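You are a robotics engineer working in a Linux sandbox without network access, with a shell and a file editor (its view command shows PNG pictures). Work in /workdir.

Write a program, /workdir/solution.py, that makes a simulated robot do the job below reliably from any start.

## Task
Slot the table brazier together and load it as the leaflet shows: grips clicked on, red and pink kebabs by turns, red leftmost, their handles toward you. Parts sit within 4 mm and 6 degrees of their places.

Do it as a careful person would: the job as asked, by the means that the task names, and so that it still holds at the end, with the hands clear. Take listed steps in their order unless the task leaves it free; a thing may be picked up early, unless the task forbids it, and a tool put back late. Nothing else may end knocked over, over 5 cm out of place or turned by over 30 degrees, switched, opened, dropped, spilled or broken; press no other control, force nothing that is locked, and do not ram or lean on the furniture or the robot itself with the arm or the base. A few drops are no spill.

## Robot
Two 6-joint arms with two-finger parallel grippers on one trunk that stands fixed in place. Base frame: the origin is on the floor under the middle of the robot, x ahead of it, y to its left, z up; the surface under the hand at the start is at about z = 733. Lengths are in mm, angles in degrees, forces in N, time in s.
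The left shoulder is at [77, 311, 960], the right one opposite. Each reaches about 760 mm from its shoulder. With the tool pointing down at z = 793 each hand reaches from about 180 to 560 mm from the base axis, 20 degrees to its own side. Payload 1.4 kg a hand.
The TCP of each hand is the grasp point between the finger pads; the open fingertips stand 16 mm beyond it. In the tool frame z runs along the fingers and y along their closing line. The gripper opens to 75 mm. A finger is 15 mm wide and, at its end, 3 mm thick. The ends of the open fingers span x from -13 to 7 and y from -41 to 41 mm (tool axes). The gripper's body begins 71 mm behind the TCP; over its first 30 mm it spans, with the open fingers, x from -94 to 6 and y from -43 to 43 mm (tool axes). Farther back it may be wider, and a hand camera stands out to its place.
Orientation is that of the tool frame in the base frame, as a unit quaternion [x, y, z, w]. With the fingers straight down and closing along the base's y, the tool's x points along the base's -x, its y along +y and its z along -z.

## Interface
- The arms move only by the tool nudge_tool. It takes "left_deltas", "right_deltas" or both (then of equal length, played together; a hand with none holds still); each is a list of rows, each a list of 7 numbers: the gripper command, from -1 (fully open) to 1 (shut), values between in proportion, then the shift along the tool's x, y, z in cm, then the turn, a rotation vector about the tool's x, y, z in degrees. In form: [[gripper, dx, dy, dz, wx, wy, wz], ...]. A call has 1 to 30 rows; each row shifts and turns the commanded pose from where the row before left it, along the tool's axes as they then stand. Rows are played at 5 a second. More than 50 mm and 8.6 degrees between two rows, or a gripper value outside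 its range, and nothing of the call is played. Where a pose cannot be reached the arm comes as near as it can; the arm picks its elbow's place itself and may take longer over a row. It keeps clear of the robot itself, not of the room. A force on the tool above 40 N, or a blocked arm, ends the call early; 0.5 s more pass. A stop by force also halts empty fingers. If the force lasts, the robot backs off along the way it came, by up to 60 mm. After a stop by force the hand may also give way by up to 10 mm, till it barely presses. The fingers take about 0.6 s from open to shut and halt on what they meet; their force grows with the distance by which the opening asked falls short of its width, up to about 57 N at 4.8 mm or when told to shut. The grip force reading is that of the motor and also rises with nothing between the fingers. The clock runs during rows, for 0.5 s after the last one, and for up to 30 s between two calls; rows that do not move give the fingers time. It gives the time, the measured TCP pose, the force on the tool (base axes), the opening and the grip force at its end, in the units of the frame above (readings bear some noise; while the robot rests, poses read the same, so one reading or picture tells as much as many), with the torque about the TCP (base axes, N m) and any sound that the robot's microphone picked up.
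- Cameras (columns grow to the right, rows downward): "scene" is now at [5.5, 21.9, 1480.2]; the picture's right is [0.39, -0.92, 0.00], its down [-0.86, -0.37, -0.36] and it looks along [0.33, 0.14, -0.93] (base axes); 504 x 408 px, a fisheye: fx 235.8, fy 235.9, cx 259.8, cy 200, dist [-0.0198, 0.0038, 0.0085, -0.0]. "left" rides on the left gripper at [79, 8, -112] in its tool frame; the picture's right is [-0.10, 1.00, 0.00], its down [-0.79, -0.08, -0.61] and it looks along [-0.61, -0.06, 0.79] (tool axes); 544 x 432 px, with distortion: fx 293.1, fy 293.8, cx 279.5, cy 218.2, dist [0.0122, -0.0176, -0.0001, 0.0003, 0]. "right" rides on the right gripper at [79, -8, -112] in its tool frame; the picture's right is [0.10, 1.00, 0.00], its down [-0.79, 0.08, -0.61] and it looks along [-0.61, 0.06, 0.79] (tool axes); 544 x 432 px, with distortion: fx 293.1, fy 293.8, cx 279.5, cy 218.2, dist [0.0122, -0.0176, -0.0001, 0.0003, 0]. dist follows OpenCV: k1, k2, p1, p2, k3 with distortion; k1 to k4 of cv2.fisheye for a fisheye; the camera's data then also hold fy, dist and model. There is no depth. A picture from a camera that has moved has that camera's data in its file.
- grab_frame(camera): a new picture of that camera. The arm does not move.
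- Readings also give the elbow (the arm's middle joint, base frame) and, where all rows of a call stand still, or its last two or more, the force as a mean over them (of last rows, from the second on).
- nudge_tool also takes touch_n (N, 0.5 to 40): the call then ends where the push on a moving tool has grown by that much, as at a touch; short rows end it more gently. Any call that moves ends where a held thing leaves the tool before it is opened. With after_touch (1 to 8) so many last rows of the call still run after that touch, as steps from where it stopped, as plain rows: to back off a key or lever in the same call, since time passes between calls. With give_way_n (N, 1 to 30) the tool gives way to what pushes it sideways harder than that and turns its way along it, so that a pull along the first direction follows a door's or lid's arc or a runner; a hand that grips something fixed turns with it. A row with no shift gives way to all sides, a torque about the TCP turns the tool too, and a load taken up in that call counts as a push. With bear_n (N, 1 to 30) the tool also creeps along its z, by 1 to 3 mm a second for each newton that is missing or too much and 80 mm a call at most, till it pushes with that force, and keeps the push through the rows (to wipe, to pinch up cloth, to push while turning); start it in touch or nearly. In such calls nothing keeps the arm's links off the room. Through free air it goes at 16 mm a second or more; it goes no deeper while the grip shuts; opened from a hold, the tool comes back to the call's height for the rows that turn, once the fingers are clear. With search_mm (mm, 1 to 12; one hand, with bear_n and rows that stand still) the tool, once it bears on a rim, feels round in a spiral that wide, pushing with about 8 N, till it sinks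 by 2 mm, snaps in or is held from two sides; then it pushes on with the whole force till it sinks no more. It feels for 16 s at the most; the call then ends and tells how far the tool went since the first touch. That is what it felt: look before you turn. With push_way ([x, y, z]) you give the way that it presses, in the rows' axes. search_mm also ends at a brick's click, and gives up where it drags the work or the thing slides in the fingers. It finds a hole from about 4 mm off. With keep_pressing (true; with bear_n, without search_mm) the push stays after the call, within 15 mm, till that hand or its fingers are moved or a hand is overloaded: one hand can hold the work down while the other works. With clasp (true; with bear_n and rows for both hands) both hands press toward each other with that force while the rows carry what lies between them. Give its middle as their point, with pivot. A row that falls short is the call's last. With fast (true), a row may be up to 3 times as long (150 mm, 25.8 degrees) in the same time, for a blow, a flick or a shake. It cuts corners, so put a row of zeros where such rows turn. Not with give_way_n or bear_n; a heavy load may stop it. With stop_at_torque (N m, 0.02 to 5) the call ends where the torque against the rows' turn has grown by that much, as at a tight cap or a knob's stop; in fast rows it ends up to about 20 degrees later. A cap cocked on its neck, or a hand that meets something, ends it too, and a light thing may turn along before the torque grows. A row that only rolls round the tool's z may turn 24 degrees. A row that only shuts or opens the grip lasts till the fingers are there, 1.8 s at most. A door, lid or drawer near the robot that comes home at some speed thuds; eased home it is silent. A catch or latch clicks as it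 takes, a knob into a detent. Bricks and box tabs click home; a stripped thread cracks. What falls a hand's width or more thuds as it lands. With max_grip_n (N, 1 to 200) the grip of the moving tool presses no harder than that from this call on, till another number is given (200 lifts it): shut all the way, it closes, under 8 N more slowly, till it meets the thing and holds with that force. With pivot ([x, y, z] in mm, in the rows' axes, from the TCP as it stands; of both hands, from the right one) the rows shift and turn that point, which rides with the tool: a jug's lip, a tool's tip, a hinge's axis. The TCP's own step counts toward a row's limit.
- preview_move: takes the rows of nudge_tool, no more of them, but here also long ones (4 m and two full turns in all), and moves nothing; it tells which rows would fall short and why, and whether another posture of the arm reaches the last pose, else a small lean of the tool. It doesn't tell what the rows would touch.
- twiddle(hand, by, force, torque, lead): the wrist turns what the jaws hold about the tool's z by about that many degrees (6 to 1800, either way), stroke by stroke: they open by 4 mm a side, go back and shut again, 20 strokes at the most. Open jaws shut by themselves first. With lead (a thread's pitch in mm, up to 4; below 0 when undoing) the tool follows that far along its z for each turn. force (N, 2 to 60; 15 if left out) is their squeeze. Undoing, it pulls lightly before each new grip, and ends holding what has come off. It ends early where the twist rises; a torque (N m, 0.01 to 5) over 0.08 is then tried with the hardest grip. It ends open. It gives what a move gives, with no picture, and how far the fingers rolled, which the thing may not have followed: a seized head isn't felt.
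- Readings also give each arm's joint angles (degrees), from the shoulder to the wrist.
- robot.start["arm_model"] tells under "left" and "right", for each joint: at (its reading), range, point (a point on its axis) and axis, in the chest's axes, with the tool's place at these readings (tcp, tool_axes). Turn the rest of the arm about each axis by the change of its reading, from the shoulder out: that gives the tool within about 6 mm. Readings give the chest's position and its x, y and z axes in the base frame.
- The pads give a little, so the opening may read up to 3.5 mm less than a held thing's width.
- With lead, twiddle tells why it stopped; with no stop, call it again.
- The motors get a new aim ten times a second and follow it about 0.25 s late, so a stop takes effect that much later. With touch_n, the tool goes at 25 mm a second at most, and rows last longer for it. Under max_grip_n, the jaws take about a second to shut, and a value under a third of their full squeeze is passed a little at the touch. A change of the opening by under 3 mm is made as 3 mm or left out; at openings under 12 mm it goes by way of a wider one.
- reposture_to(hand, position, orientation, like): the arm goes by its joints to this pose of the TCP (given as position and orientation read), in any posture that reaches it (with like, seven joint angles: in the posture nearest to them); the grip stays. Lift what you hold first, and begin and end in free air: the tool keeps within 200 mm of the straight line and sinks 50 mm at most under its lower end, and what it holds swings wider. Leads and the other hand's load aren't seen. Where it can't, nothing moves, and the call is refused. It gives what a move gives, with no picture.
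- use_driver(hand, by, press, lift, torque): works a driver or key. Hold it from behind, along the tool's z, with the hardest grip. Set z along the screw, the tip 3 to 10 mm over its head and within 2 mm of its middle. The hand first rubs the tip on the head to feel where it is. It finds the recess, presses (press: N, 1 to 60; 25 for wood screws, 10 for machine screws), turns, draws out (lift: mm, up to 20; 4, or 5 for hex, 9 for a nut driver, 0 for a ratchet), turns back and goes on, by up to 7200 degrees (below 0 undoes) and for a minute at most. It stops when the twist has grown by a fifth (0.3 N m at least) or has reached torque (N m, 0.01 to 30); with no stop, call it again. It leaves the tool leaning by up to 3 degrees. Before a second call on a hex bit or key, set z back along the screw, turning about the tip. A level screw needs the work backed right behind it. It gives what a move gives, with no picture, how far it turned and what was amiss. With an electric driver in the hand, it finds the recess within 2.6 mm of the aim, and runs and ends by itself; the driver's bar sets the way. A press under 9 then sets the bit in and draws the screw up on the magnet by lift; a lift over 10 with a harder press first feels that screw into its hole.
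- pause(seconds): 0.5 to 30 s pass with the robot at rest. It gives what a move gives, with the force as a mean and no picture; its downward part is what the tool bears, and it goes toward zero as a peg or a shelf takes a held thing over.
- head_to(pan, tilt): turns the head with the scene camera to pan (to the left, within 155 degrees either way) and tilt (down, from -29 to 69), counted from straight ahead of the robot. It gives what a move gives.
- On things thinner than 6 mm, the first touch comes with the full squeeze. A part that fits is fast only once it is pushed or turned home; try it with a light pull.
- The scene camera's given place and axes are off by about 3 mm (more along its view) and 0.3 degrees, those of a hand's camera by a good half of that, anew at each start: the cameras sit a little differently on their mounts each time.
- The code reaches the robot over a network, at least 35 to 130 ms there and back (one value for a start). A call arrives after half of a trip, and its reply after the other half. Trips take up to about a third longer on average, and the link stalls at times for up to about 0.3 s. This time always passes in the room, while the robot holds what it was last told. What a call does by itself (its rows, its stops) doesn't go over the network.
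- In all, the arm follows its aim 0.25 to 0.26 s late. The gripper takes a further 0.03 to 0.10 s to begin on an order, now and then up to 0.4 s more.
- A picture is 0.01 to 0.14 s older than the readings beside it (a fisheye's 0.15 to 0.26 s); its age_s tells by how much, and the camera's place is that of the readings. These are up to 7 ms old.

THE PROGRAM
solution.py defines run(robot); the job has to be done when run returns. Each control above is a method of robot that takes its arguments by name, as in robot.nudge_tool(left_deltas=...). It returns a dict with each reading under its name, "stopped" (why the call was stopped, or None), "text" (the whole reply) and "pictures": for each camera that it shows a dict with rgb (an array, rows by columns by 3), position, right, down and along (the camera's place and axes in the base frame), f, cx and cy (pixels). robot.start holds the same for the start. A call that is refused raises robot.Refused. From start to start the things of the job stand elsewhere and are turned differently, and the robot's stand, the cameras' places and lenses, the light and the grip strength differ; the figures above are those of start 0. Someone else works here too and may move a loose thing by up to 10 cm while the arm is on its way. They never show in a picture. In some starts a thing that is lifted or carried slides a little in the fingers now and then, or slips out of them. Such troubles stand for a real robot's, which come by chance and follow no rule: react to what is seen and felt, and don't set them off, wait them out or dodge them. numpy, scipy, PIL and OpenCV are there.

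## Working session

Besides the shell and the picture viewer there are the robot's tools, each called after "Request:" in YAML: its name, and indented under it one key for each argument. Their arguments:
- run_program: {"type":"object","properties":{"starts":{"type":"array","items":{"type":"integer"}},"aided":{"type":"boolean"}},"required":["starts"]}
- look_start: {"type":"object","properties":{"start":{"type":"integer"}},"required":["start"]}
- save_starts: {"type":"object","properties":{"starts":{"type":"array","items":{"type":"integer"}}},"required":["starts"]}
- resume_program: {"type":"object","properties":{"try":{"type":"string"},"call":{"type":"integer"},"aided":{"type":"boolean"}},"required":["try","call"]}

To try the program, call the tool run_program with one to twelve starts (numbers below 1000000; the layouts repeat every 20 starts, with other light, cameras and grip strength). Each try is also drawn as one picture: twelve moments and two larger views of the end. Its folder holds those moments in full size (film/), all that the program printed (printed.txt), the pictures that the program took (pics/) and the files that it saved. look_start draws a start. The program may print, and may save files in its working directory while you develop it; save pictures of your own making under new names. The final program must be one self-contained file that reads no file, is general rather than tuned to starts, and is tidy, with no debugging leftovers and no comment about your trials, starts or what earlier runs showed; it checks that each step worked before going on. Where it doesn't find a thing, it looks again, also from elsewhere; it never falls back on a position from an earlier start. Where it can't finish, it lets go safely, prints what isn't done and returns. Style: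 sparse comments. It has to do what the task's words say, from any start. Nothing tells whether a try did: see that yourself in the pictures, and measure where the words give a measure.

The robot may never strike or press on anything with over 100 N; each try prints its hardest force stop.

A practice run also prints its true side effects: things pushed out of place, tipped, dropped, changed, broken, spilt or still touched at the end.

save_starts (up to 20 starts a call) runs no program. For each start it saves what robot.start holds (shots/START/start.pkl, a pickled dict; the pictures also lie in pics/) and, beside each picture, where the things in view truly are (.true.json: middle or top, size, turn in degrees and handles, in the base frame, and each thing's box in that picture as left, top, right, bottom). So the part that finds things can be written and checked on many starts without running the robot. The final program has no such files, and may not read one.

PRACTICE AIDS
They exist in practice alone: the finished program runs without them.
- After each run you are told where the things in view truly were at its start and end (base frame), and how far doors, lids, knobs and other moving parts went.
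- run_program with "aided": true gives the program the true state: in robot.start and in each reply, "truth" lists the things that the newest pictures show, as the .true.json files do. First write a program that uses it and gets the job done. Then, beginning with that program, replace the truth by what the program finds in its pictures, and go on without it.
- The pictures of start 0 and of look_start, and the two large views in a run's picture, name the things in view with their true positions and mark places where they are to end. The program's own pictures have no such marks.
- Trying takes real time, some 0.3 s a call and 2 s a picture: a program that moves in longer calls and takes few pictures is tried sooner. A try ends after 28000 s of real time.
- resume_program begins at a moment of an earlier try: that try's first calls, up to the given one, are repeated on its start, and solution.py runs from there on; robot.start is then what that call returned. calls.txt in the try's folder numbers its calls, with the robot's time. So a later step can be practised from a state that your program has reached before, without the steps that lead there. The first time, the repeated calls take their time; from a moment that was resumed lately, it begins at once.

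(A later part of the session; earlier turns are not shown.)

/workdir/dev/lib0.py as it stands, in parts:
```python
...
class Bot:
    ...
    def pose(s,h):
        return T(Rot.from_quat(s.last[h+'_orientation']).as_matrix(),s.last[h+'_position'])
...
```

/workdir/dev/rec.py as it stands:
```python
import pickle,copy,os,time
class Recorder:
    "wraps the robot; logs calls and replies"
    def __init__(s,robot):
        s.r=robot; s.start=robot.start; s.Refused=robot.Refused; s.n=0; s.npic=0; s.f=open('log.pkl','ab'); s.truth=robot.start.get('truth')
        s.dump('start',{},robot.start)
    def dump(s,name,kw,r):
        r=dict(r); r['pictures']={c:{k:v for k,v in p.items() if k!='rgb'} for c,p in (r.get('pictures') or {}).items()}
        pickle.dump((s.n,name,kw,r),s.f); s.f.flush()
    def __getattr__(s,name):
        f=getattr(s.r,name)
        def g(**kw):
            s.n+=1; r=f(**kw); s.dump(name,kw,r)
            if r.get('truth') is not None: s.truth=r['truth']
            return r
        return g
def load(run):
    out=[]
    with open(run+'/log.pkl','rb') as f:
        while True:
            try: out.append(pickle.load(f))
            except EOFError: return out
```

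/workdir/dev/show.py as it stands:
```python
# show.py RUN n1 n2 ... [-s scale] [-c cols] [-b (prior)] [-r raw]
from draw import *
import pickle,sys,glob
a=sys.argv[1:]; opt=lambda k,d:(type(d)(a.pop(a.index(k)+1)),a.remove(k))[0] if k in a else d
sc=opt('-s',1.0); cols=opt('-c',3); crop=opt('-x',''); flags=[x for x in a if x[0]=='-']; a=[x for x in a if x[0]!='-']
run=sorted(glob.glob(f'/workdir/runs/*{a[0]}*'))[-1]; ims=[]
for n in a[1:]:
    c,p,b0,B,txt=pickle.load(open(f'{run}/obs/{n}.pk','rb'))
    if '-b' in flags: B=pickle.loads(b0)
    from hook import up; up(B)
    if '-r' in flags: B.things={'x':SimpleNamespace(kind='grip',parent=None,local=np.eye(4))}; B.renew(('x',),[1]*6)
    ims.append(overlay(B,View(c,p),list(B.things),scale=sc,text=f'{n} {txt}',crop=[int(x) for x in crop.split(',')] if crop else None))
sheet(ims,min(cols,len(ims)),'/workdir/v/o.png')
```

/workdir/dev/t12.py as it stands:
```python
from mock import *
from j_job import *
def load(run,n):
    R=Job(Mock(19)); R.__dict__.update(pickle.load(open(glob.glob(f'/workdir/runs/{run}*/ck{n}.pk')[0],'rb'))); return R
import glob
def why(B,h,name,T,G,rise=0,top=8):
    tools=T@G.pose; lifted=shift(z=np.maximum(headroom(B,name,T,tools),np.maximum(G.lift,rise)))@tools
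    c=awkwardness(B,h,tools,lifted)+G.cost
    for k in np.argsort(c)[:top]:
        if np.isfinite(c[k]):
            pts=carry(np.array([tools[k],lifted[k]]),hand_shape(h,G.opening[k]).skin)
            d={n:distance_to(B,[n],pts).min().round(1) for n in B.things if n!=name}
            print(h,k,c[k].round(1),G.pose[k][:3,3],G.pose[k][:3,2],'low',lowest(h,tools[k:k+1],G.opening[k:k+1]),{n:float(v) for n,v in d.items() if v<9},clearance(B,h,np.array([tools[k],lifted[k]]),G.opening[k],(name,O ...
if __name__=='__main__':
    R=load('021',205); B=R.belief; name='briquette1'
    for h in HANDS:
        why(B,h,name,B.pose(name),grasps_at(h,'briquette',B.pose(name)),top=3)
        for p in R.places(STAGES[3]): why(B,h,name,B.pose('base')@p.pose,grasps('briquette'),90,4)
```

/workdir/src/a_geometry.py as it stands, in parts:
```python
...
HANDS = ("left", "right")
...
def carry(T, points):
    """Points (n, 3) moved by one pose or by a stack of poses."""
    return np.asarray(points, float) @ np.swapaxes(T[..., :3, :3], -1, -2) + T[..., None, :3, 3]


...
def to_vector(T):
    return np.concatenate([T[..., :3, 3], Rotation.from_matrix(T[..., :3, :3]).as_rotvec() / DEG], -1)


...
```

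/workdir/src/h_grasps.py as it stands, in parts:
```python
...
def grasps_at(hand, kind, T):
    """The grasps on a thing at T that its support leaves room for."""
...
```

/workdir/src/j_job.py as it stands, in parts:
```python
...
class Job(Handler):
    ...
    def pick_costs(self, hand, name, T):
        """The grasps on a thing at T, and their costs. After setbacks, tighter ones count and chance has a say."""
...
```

```bash
cd /workdir/dev; python3 lg.py 065_start240 0 2000 -p | grep -v doubt | cut -c1-230 | head -50; python3 - <<'EOF'
from rec import load
L=load('/workdir/runs/065_start240')
last=None
for n,name,kw,r in L:
    if isinstance(r,dict) and r.get('truth'):
        s=[(x['centre'],x['yaw'],x['tilt']) for x in r['truth'] if 'side' in x['name'] and x['centre'][1]>300 and x['centre'][2]<800]
        if s and s!=last: print(n,name,s); last=s
EOF
```

```text
CK 134 E1 clock 286 t=150 M128
  put side_plate1 left ('side_plate', 0) [0.4 inf]
  !! f_motion.Setback: side_plate1 has slipped out of the fingers carry_on:34 carry_on:313 put:36 put:240 go:266 travel:257 follow:221 play:50 play:33
  [145] L G:130/60/2.1 Q2:19/96/0.4 S2:31/40/0.4
  [147] L G:31/80/0.6 E2:34/84/0.6 S2:47/60/2.9 B:15/100/0.5
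  [149] L G:121/67/2.4 Q2:13/96/0.3 S2:32/48/0.2
  fallen side_plate1 [450.6 402. 897. ] 3 [443. 433. 739. -0. 0. -90.] 0.14 [463. 421. 768. 85. -72. -50.] 0.80 [470. 392. 772. 85. -72. -50.] 0.50 [457. 451. 767. 85. -72.
  on edge set()
CK 149 E1 clock 316 t=186 M293
  choose ('left', 'side_plate2') flat [0.9 0. 60.9 179.4 0. -14.1] 0.7
  [152] L G:94/77/1.3 S1:52/90/2.6 S2*:60/75/1.1
  at grasp [1. -0.1 -0.1]
  closed 2.8 [-0.8 -3.2 -0.4 0.6 -0.1 -0.4]
  [158] L G:82/82/1.2 S1:51/87/1.9 S2*:36/88/0.2
  in hand 2.8 [-0.5 -0. -0.5 0. -0.2 0. ]
CK 158 E1 clock 346 t=202 M293
  put side_plate2 left ('side_plate', 0) [0.4 inf]
  [160] L E1:26/82/0.8 Q1:16/97/1.3 g2:8/98/0.7 S2*:38/88/0.4 B*:10/96/0.5
  blind [-0.8 -0.3 72.5 -0. 0.1 0. ]
  [163] L E1:27/88/1.5 Q1:16/94/0.9 g2:8/93/0.3 S2*:37/89/0.3 B*:10/96/0.6
  [164] R Q2:14/99/1.8 Q1:13/94/0.3 S2*:48/83/1.4 B*:6/97/0.4
  mouth [-0.8 -0.2 71.6 -0. -0.3 -0.1] [0.6 0.3 0.4 0.2 0.2 0.1]
  dip (0, 0) [1. -0. 55. -0.1 -0.3 -0.1] [-0.2 0.6 -0.1]
  [171] L E1:25/87/0.4 Q1:18/99/1.6 B:10/100/0.7 S2*:37/92/0.4
  halt 42 [0.9 0.5 42.3 -0.2 -0.2 -0. ]
  halt [-0.2 -0.1 40.6 0.2 0.1 0.1]
  down [-0.4 -0.9 -0.6 0. -0.1 -0. ] [1. -0.4 2.3]
  [179] R Q2:14/98/1.3 Q1:13/95/1.5 B:10/100/0.5 S2*:40/87/1.5
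  placed [-0.3 0.4 -0.5 0.2 -0.1 0.1]
CK 179 S2 clock 381 t=236 M293
  !! f_motion.Setback: no way to take a side_plate to its place fetch:352 choose:238
  [187] L G:124/86/1.1 Q2:20/94/0.3
  [189] L G:121/74/0.9
  [191] L G:113/87/1.5 Q2:16/98/0.9 Q1:11/89/0.8 B:7/93/0.1
  fallen side_plate1 [428. 413.3 757.4] 3 [463. 420. 768. 85. -72. -50.] 0.85 [470. 391. 771. 85. -72. -50.] 0.53 [457. 450. 767. 85. -72. -50.] 0.53
  on edge set()
CK 191 S2 clock 416 t=267 M293
  !! f_motion.Setback: no way to take a side_plate to its place fetch:352 choose:238
  [198] L G:112/95/1.6 Q2:12/97/0.3
  [200] L G:122/79/1.6
  [202] L G:93/84/0.8 Q2:15/93/0.6 Q1:11/97/0.9 B:9/94/0.4
  fallen side_plate1 [428.2 412. 758. ] 3 [463. 421. 770. 85. -72. -50.] 0.84 [470. 391. 771. 85. -72. -50.] 0.54 [457. 450. 767. 85. -73. -50.] 0.45
  on edge set()
CK 202 S2 clock 450 t=298 M293
  !! f_motion.Setback: no way to take a side_plate to its place fetch:352 choose:238
  [209] L G:133/76/2.2
  [211] L G:82/84/2.1 Q2:16/93/0.7 Q1:13/93/0.7 B:9/92/0.1
  [213] L G:56/93/1.0 Q2:19/95/0.5 Q1:15/98/0.2 B:11/99/0.1
  fallen side_plate1 [427.8 412.3 759.3] 3 [463. 420. 768. 85. -72. -51.] 0.82 [469. 391. 772. 85. -73. -50.] 0.49 [456. 450. 768. 85. -72. -50.] 0.48
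  on edge set()
0 start [([495.0, 430.0, 776.0], -90.0, 0)]
135 nudge_tool [([429.0, 411.0, 760.0], -77.0, 108), ([497.0, 430.0, 777.0], -90.0, 3)]
136 pause [([425.0, 410.0, 757.0], -78.0, 106), ([497.0, 430.0, 777.0], -90.0, 4)]
156 nudge_tool [([425.0, 410.0, 757.0], -78.0, 106), ([495.0, 430.0, 777.0], -90.0, 1)]
157 nudge_tool [([425.0, 410.0, 757.0], -78.0, 106)]
```

```bash
cd /workdir; cat src/h_grasps.py
```

```text
from g_looking import *  # DEV


# ---------------------------------------------------------------- grasps

X_AXIS, Y_AXIS = np.eye(3)[:2]
GRASP = np.dtype([("pose", float, (4, 4)), ("held", float, (4, 4)), ("style", "U5")] + [
    (field, float) for field in ("cost", "give", "run", "push", "lift", "width", "opening", "force")])
TIP_GAP = 1.5


def span(limit, step):
    return np.arange(-limit, limit + 1, step)


def grasp(pose, held, style, cost, width, opening, give=0.0, run=12.0, push=0.0, lift=40.0, force=200):
    """The tool comes along its z for `run`, to `pose` on the thing and `push` beyond; once lifted, it is at `held`."""
    return tuple(map(locals().get, GRASP.names))


def pinches(points, closing, leans, bite, width, opening, cost=0.0, style="flat", at=np.eye(4), **more):
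    """Tool poses on a thing. The fingertips reach `bite` past a point, or up to `give` less where the table is in
    the way, and lean from the thing's upright about the closing line."""
    rows = []
    for (k, point), y, lean in itertools.product(enumerate(points), (closing, -closing), leans):
        T = at @ frame(np.cross(UP, y), y, -UP, point) @ turn("y", lean) @ shift(z=bite - 16)
        rows.append(grasp(T, T, style, cost + 0.5 * (k > 0), width, opening, **more))
    return rows


def ledge_pinches():
    """Pinches on the ledge of a fallen end plate. Taken askew, the plate turns square to the pads as it lifts."""
    rows = []
    for face, sign, skew, lean in itertools.product((1, -1), (1, -1), span(35, 5), span(45, 15)):
        y, z = sign * UP, -face * Y_AXIS
        square = frame(np.cross(y, z), y, z, (0, face * 9.5, LEDGE - 2))
        T = square @ turn("x", skew) @ turn("y", lean)
        width = 4 * np.cos(skew * DEG) + 12.5 * abs(np.sin(skew * DEG))
        opening = 2 * round(max(width + 9, 19) / 2)
        tips = np.array(list(itertools.product((-5.5, 6.5), (-opening / 2 - 3, opening / 2 + 3), (16,))))
        depth = ((face * carry(T, tips)[:, 1]).min() - 2) / -(face * T[1, 2])
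        push = (opening - width) / 2 * abs(np.tan(skew * DEG)) + 2
        held = square @ turn("y", lean) @ shift(z=-10 - abs(skew) / 10)
        cost = 2 + (skew / 18) ** 2 + (lean / 40) ** 2
        rows.append(grasp(T @ shift(z=depth), held, "skew", cost, 4, opening, push=push, lift=75))
    return rows


def rims(*places):
    return [shift(x, 0, z) @ turn("y", angle) for x, z, angle in places]


FEET = rims((0, 0, 180), (60, 0, 180), (-60, 0, 180))
END_RIMS = rims((90, 15, 90), (-90, 15, -90), (0, TAB_TOP, 0), (46, 95, 0), (-46, 95, 0), (79, 95, 0), (-79, 95, 0))
TEETH = rims(*[(x, 75, 0) for x in span(76, 38)])


def rim_pinches(places):
    """Pinches on the raised rims of a fallen plate, askew like those on a ledge."""
    rows = []
    for rim, skew in itertools.product(places, (22, 29, 36, 43, -22, -29, -36, -43)):
        for square, *_ in pinches([(0, 0, 0)], Y_AXIS, span(40, 20), 14, 3, 20, at=rim):
            T = square @ shift(z=9) @ turn("x", skew) @ shift(z=-9)
            cost = 2.5 + (skew / 20) ** 2 + (skew / 40) ** 20 + abs(rim[0, 3]) / 60
            rows.append(grasp(T, square, "skew", cost, 3, 20, run=28, lift=110))
    return rows


FOOT_PINCHES = [row for rim in FEET for row in pinches([(0, 0, 0)], Y_AXIS, span(40, 20), 24, 3, 24, 1, at=rim)]
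GRASPS = dict(
    base=pinches([(x, y, 14) for x in (0, 60, -60) for y in (101, -101)], Y_AXIS, span(20, 10), 3, 3, 22)
    + pinches([(x, 0, 14) for x in (148.5, -148.5)], X_AXIS, span(20, 10), 3, 3, 22),
    end_plate=pinches([(0, 0, 96), (35, 0, 80), (-35, 0, 80)], Y_AXIS, span(50, 10), 8, 3, 24)
    + pinches([(0, 0, 110)], X_AXIS, span(40, 10), 8, 30, 46, 1.5, "edge")
    + FOOT_PINCHES + ledge_pinches() + rim_pinches(FEET + END_RIMS),
    side_plate=pinches([(0, 0, 55), (38, 0, 55), (-38, 0, 55)], Y_AXIS, span(54, 9), 10, 3, 22)
    + FOOT_PINCHES + rim_pinches(FEET + TEETH),
    grate=pinches([(0, 0, 19)], X_AXIS, span(32, 8), 11, 5.5, 28),
    briquette=[row for opening, cost in ((60, 0), (48, 0.8)) for row in pinches(
        [(0, 0, 0), (22, 0, 0), (-22, 0, 0)], Y_AXIS, span(60, 10), 11, 36, opening, cost, "edge", give=7, force=20)]
    + [row for roll, width in ((0, 36), (30, 31), (-30, 31)) for row in pinches(
        [(x, 0, 0) for x in (0, 15, -15, 30, -30)], Y_AXIS, span(40, 20), 1, width, width + 10, 3, "edge",
        turn("x", roll), force=20)],
    grip=pinches([(0, 0, 16)], Y_AXIS, span(40, 10), 11, 13, 30, give=4)
    + [row for at in turn("x", [90, -90]) for row in
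       pinches([(0, 0, 0)], X_AXIS, span(30, 10), 6, 60, 75, 0, "ends", shift(z=10) @ at, give=5)
       + pinches([(0, 0, 0)], Y_AXIS, span(15, 15), 6, 26, 42, 0, "width", shift(z=13) @ at, give=5)]
    + pinches([(0, 0, 0)], X_AXIS, span(40, 10), 8, 60, 75, 2, "ends", shift(z=6) @ turn("x", 180)),
    red_kebab=pinches([(-112, 0, 0), (-125, 0, 0)], Y_AXIS, span(48, 8), 11, 16.5, 32, give=4, force=22)
    + [row for bite, cost in ((9, 4), (1, 5)) for row in pinches(
        [(-20, 0, 0), (-41, 0, 0)], Y_AXIS, span(48, 12), bite, 28, 40, cost, "edge", force=6)],
    # Mince dents under any grip that could hold the skewer level by its handle. It rolls square to the pads.
    pink_kebab=[(turn("x", roll) @ pose, *rest)
                for roll, bite, cost in ((0, 11, 0), (0, 6, 1.2), (10, 6, 2), (-10, 6, 2), (0, 1, 5))
                for pose, *rest in pinches([(-20, 0, 0), (-41, 0, 0)], Y_AXIS, span(48, 8), bite, 23, 32, cost, "edge",
                                           give=max(bite - 5, 0), force=4)])


@functools.lru_cache
def sound_grasps(kind):
    def sound(g):
        hand, own = hand_shape("left", g.opening), carry(inv(g.pose @ shift(z=g.push)), SHAPES[kind].skin)
        body = inside(hand, own[own[:, 2] < -67]).min(initial=9)
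        return body > 1 and inside(SHAPES[kind], carry(g.pose, hand.skin)).min() > 0.2

    choices = np.array(GRASPS[kind], GRASP).view(np.recarray)
    return choices[list(map(sound, choices))]


def grasps(kind):
    """The grasps in which the open hand keeps clear of the thing itself."""
    return sound_grasps(kind).copy()


def lowest(hand, tools, openings):
    """Height over the table of the open hand's lowest corner."""
    out = np.zeros(len(tools))
    for size in set(openings):
        out[openings == size] = carry(tools[openings == size], hand_shape(hand, size).corners)[..., 2].min(-1)
    return out - TABLE


def grasps_at(hand, kind, T):
    """The grasps on a thing at T that its support leaves room for."""
    choices = grasps(kind)
    tools = T @ choices.pose
    height = carry(T, SHAPES[kind].corners)[:, 2].min() - TABLE
    support = height * (height > 2) * (choices.give > 0)
    back = np.maximum(support + TIP_GAP - lowest(hand, tools, choices.opening), 0) / np.maximum(-tools[:, 2, 2], 1e-3)
    choices.cost[(choices.style == "skew") & (T[2, 2] > 0.9)] = np.inf
    choices.cost += np.where((back <= choices.give) & (tools[:, 2, 2] < -0.3), 0.2 * back, np.inf)
    retreat = shift(z=-np.minimum(back, choices.give))
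    choices.pose, choices.held = choices.pose @ retreat, choices.held @ retreat
    return choices


def grounded(shape, T):
    return shift(z=TABLE - carry(T, shape.corners)[..., 2].min(-1)) @ T


def settled(shape, T):
    """The pose that a thing left nearly upright on the table rocks into."""
    return grounded(shape, shift(*T[:3, 3]) @ turn("z", heading(T)) if T[2, 2] > 0.9 else T)


def headroom(belief, name, T, tools):
    """The lift that brings the fingertips clear of the thing's top."""
    return carry(T, belief.shape(name).corners)[:, 2].max() - carry(tools, [(0, 0, 16)])[..., 0, 2] + 15


def tilt(tools):
    return np.arccos(np.clip(-tools[..., 2, 2], -1, 1)) / DEG


def awkwardness(belief, hand, tools, lifted, least=2.5):
    """Cost of working with the tool in these poses; infinite out of reach."""
    spare = np.minimum(belief.solve(hand, tools)[1], belief.solve(hand, lifted)[1])
    clear = body_room(carry(tools, [(86, 0, -119)]))[..., 0] > 9
    return np.where(clear & (spare > least), (tilt(tools) / 40) ** 2 + 8 / np.maximum(spare, 1), np.inf)


def rate(belief, hand, name, T, choices, rise=0.0, least=2.5, tightest=2.0):
    """Cost of each grasp while the thing is at T; infinite where it cannot be done."""
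    tools = T @ choices.pose
    lifted = shift(z=np.maximum(headroom(belief, name, T, tools), np.maximum(choices.lift, rise))) @ tools
    cost = awkwardness(belief, hand, tools @ shift(z=choices.push), lifted @ shift(z=choices.push), least)
    possible = np.isfinite(cost + choices.cost) & (lowest(hand, tools, choices.opening) > 0)
    cost[~possible] = np.inf
    ignore = [name, OTHER[hand]] + ["tray"] * ("kebab" in name)
    for size in set(choices.opening[possible]):
        k = np.flatnonzero((choices.opening == size) & possible)
        poses = np.array([tools[k], lifted[k], tools[k] @ shift(z=-choices.run[k])])
        room = clearance(belief, hand, poses, size, ignore, {}, 12, 12).min(0)
        cost[k] += np.where(room > tightest, 0.2 * (12 - room), np.inf)
    return cost


def straddles(belief, names, tools, openings):
    """Whether a rim of one of the named things would come between the fingertips."""
    tips = np.column_stack(grid((-5.5, 6.5), np.linspace(-0.55, 0.55, 25), 16))
    tips = np.einsum("nij,npj->npi", tools[:, :3, :3], tips * (1 + np.outer(openings - 1, Y_AXIS))[:, None])
    return distance_to(belief, names, tips + tools[:, None, :3, 3] + 2 * UP, 5).min(1) < 0


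def burden(belief, name, others):
    """Cost for other things that lie in the way of lifting this one."""
    lifted = carry(shift(z=np.arange(8, 60, 2.5)) @ belief.pose(name), belief.shape(name).skin)
    return min((distance_to(belief, set(others) - {name}, lifted, 5) < 0).sum() / 4, 20)


def taking_costs(giver, hold, local, choices, costs):
    """Adds to the costs of the other hand's grasps for nearness to a hand that holds the thing at `local`."""
    costs = np.array(costs)
    for size in set(choices.opening[np.isfinite(costs)]):
        k = np.flatnonzero((choices.opening == size) & np.isfinite(costs))
        tools = local @ choices.pose[k] @ shift(z=[[0], [-25], [-50]])
        points = carry(tools, hand_shape(OTHER[giver], size).skin)
        apart = np.min([inside(hand_shape(giver, w), points).min((0, 2)) for w in (hold.width, hold.opening)], 0)
        costs[k] += np.where(apart > 7.5, 30 / np.maximum(apart, 1), np.inf)
    return costs
```

```bash
cd /workdir/dev; cat > t84.py <<'EOF'
from t12 import *
np.set_printoptions(precision=1,suppress=True,linewidth=170)
R=load('065_start240',191); B=R.belief; name='side_plate1'; T=B.pose(name)
print(R.setbacks,to_vector(T),carry(T,[(0,0,0),(0,0,75),(140,0,0),(-140,0,0),(140,0,75),(-140,0,75)]))
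for h in HANDS:
    G,c=R.pick_costs(h,name,T); print(h,np.isfinite(G.cost).sum(),np.isfinite(c).sum())
why(B,'left',name,T,grasps_at('left','side_plate',T),top=14)
EOF
python3 t84.py | cut -c1-200; python3 show.py 065_start240 187 191 -s 1 -c 2; sed -n '/^def rack_shape/,/^def /p' ../src/b_shapes.py
```

```text
1 [463.4 420.2 768.1  84.6 -71.9 -50.3] [[463.4 420.2 768.1]
 [393.  403.8 747.9]
 [492.5 283.5 777. ]
 [434.2 556.8 759.2]
 [422.1 267.2 756.8]
 [363.9 540.5 739.1]]
left 105 0
right 105 0
def rack_shape():
    s = Shape()
    for x in (-40, 40):
        s.block((x - 9, x + 9), (-28, 3 * RACK_PITCH + 28), (0, RACK_FLOOR), ANY)
        for k in range(4):
            s.block((x - 9, x + 9), (k * RACK_PITCH - 11, k * RACK_PITCH + 11), (RACK_FLOOR, 22), ANY)
    return s.finish(30)


def leaflet_shape():
```

View /workdir/v/o.png

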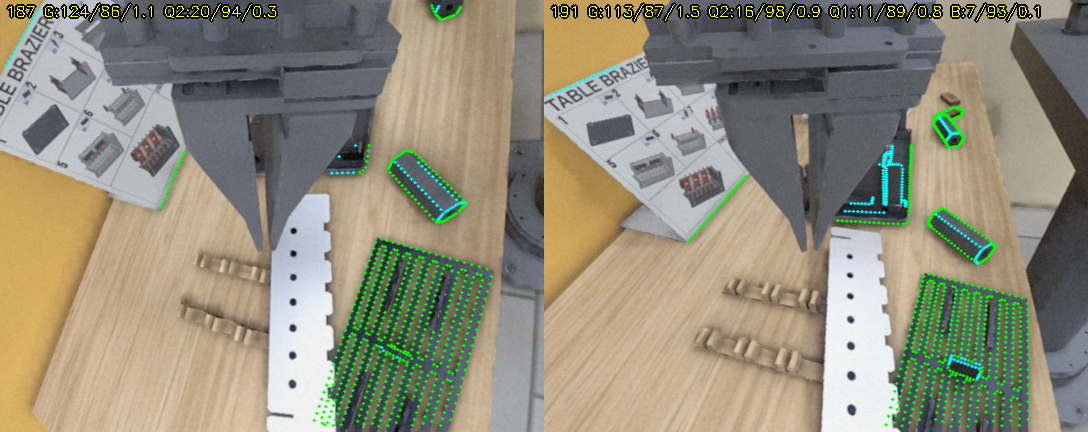

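```bash
cd /workdir; for d in runs/0[3-6]*; do if ! grep -q -E "DROP|TOPPLE" $d/dev.log 2>/dev/null && [ $(wc -l < $d/calls.txt) -gt 300 ]; then echo "$(basename $d | cut -d_ -f2) $(grep -h slipped $d/printed.txt | awk '{print $2}' | tr '\n' ' ')"; fi; done | sort -u | awk '{n++; if(NF>1) s=s" "$0";"} END{print n; print s}'; sed -n 222,256p src/b_shapes.py
```

```text
54
 start104 has ; start107 has has ; start109 has has ; start211 side_plate2 pink_kebab3 ; start214 pink_kebab3 ; start233 side_plate2 ; start237 red_kebab1 ; start239 grate ; start240 side_plate1 ; start30 has has ; start36 has ; start40 has has ; start47 has ; start67 has has has ; start76 has ;
ON_EDGE = dict(red_kebab=kebab_shape(RED, 14.4, UPRIGHT), pink_kebab=kebab_shape(PINK, 11.9, UPRIGHT))

# Corners of the finger on the +y side, with its pad at y = 0.
FINGER_OUTER = np.array([[6.4, 2.2, 16], [6.2, 6.9, -9.7], [7.3, 18.5, -41.5], [7.8, 22.1, -51.7]])
FINGER_BACK = np.array([[-5.2, 0, 15.8], [-17.6, 0, 1.6], [-33.4, 1.2, -14.5]])


@functools.lru_cache(maxsize=200)
def hand_shape(hand, opening):
    s = Shape()
    for a in (1, -1):
        def moved(points):
            return (np.array(points, float) + (0, opening / 2, 0)) * (1, a, 1)
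        s.solid(moved([(x, y, z) for z, thick, back in ((16, 3, -5.5), (-10, 6.5, -33))
                       for x in (6.5, back) for y in (0, thick)]), DARK)
        s.solid(moved([(x, y, z) for z, thick, back in ((-10, 6.5, -33), (-53, 23, -80))
                       for x in (6.5, back) for y in (0, thick)]), DARK)
        s.solid(moved(list(itertools.product((-94, 6.5), (-35 if a == SIDE[hand] else 2, 23), (-70, -53)))), DARK)
        for p, q in zip(FINGER_OUTER, FINGER_OUTER[1:]):
            s.line(*moved([p, q]), ((1, 0, 0), (0, a, 0.2)), DARK)
        for p, q in zip(FINGER_BACK, FINGER_BACK[1:]):
            s.line(*moved([p, q]), ((0, -a, 0), (-0.7, 0, 0.7)), DARK)
    s.block((-94, 10), (-43, 43), (-82, -68), DARK)
    s.block((-94, -73), (-20, 20), (-103, -82), DARK)
    s.solid([(x, y, z) for x, y in circle(31, 8, -44) for z in (-195, -82)], DARK)
    s.body = len(s.solids)
    s.block((73, 99), (8 * SIDE[hand] - 13, 8 * SIDE[hand] + 13), (-132, -106), DARK)
    s.block((-15, 73), (-8, 8), (-145, -125), DARK)
    return s.finish(10)
```

```bash
cd /workdir; ls; wc -l src/*.py; awk 'length>120 && !/# DEV/' src/*.py; cat dev/m20.sh; cat dev/build.py
```

```text
bak
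dev
pics
runs
shots
solution.py
src
start0
truths.txt
v
   165 src/a_geometry.py
   250 src/b_shapes.py
   189 src/c_belief.py
   253 src/d_vision.py
   436 src/e_search.py
   297 src/f_motion.py
   291 src/g_looking.py
   200 src/h_grasps.py
   300 src/i_handling.py
   508 src/j_job.py
  2889 total
(OMP_NUM_THREADS=1 timeout 550 python3 t9.py 0 1 2 3 4 5 6 7 8 9 > /tmp/a.txt 2>&1 &  OMP_NUM_THREADS=1 timeout 550 python3 t9.py 10 11 12 13 14 15 16 17 18 19 > /tmp/b.txt 2>&1; wait); cat /tmp/a.txt /tmp/b.txt | cut -c1-200
import glob,re
parts=[]
for f in sorted(glob.glob('/workdir/src/?_*.py')):
    parts.append('\n'.join(l for l in open(f).read().split('\n') if '# DEV' not in l).strip('\n'))
s='\n\n\n'.join(parts)+'\n'
open('/workdir/solution.py','w').write(s)
compile(s,'solution.py','exec')
print(len(s.split('\n')),'lines; long:',[i+1 for i,l in enumerate(s.split('\n')) if len(l)>120], re.findall(r'\bnote\(|FILLS|GRIPS',s))
```

```bash
cd /workdir; python3 dev/build.py; cp solution.py bak/solution_ctx20a.py; cp -r src bak/src_ctx20a; cd dev; bash m20.sh
```

```text
2847 lines; long: [] []
0 [484.1  69.8] 2 L_L0 LR1 L0 L1 L0 L0 L1 RL0 RL1 R0 R1 R2 R0 R1 R2  calls 322 pics 109 39s
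1 [467.2 -65.8] 0 R_R_R_R_L0 LR1 L0 L1 L0 L0 R1 R0 LR1 R0 R1 R2 R0 R1 R2  calls 348 pics 115 69s
2 [463.9  14. ] 9 R_L0 LR1 L0 L1 L_L0 L0 R1 R0 LR1 R0 R1 R2 R0 R1 R2  calls 327 pics 109 39s
3 [497.6  75.2] 5 L_L0 LR1 L0 L1 L0 L0 L1 RL0 R_LR1 R0 R1 R2 R0 R1 R2  calls 334 pics 113 41s
4 [480.8  82.4] 4 R_L0 LR1 L0 L1 L0 L0 L1 R_RL0 R_LR1 L0 R1 R2 R0 R1 R2  calls 359 pics 117 55s
5 [475.2  13.2] -1 R_L0 LR1 L0 L1 L0 L0 R1 RL0 RL1 R0 R1 R2 R0 R1 R2  calls 340 pics 109 40s
6 [488.  82.] -1 L0 LR1 L0 L1 L0 L0 L1 RL0 RL1 L0 R1 R2 R0 R1 R2  calls 313 pics 107 34s
7 [469.2 121.4] 12 L_L_L0 L1 L0 L1 L0 L0 L_L1 L_RL0 R_LR1 L0 R1 R2 R0 R1 R2  calls 369 pics 119 80s
8 [487.5  15.9] 2 R_L0 LR1 L0 L1 L0 L0 R1 RL0 LR1 R0 R1 R2 R0 R1 R2  calls 325 pics 109 40s
9 [483.6  47.4] 2 R_L_R_L0 LR1 L0 L1 L0 L0 R1 RL0 R_LR1 R0 R1 R2 R0 R1 R2  calls 376 pics 119 68s
10 [463.5  87.9] 2 L_L0 L1 L0 L1 L0 L0 L1 RL0 LR1 L0 R1 R2 R0 R1 R2  calls 296 pics 105 38s
11 [496.8  77.4] 5 L_L_L0 LR1 L0 L1 L0 L0 L1 L0 LR1 R0 R1 R2 R0 R1 R2  calls 329 pics 109 53s
12 [425.9  25.1] 12 L_L_L0 LR1 L0 L1 L_L0 L0 L_R1 RL0 R_LR1 R0 R1 R2 R0 R1 R2  calls 376 pics 123 78s
13 [483.8  76.2] 4 L_L0 LR1 L0 L1 L0 L0 L1 L0 R_LR1 R0 R1 R2 R0 R1 R2  calls 314 pics 109 53s
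14 [500.3  85.8] 7 L_L0 L1 L0 L1 L0 L0 L1 L0 RL1 L0 R1 R2 R0 R1 R2  calls 319 pics 101 33s
15 [492.4  60. ] 13 L_L_L_L0 LR1 L0 L1 L0 L0 L1 RL0 R1 R0 R1 R2 R0 R1 R2  calls 358 pics 109 42s
16 [482.5  42.4] 1 R_L_LRL0 LR1 L0 L1 L0 L0 R1 L0 R1 R0 R1 R2 R0 R1 R2  calls 339 pics 113 66s
17 [491.  90.] 4 LRL0 LR1 L0 L1 L0 L0 L1 L_RL0 R_LR1 L0 R1 R2 R0 R1 R2  calls 369 pics 123 51s
18 [468.5  10.4] 0 L_R_L_L_L_L0 LR1 L0 L1 L0 L0 R1 RL0 R1 R0 R1 R2 R0 R1 R2  calls 368 pics 119 88s
```

```bash
cd /workdir; python3 dev/build.py; head -30 solution.py; pgrep -af python | head; free -m; df -h /workdir | tail -1
```

```text
2847 lines; long: [] []
"""Assembles the table brazier and loads it. Lengths are in mm; poses are 4x4 matrices in the base frame."""
import contextlib
import copy
import functools
import itertools
from types import SimpleNamespace

import cv2
import numpy as np
from scipy.sparse import coo_matrix
from scipy.sparse.csgraph import dijkstra
from scipy.spatial import ConvexHull
from scipy.spatial.transform import Rotation

TABLE = 733.0
HANDS = ("left", "right")
SIDE = {"left": 1, "right": -1}
OTHER = {"left": "right", "right": "left"}
DEG = np.pi / 180
UP = np.array([0.0, 0.0, 1.0])


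# ---------------------------------------------------------------- geometry

def norm(v):
    return np.linalg.norm(v, axis=-1)


def unit(v):
    v = np.asarray(v, float)
               total        used        free      shared  buff/cache   available
Mem:            3984         320        3732          13         110        3664
Swap:              0           0           0
/dev/vda        252G   19G   63G  24% /
```

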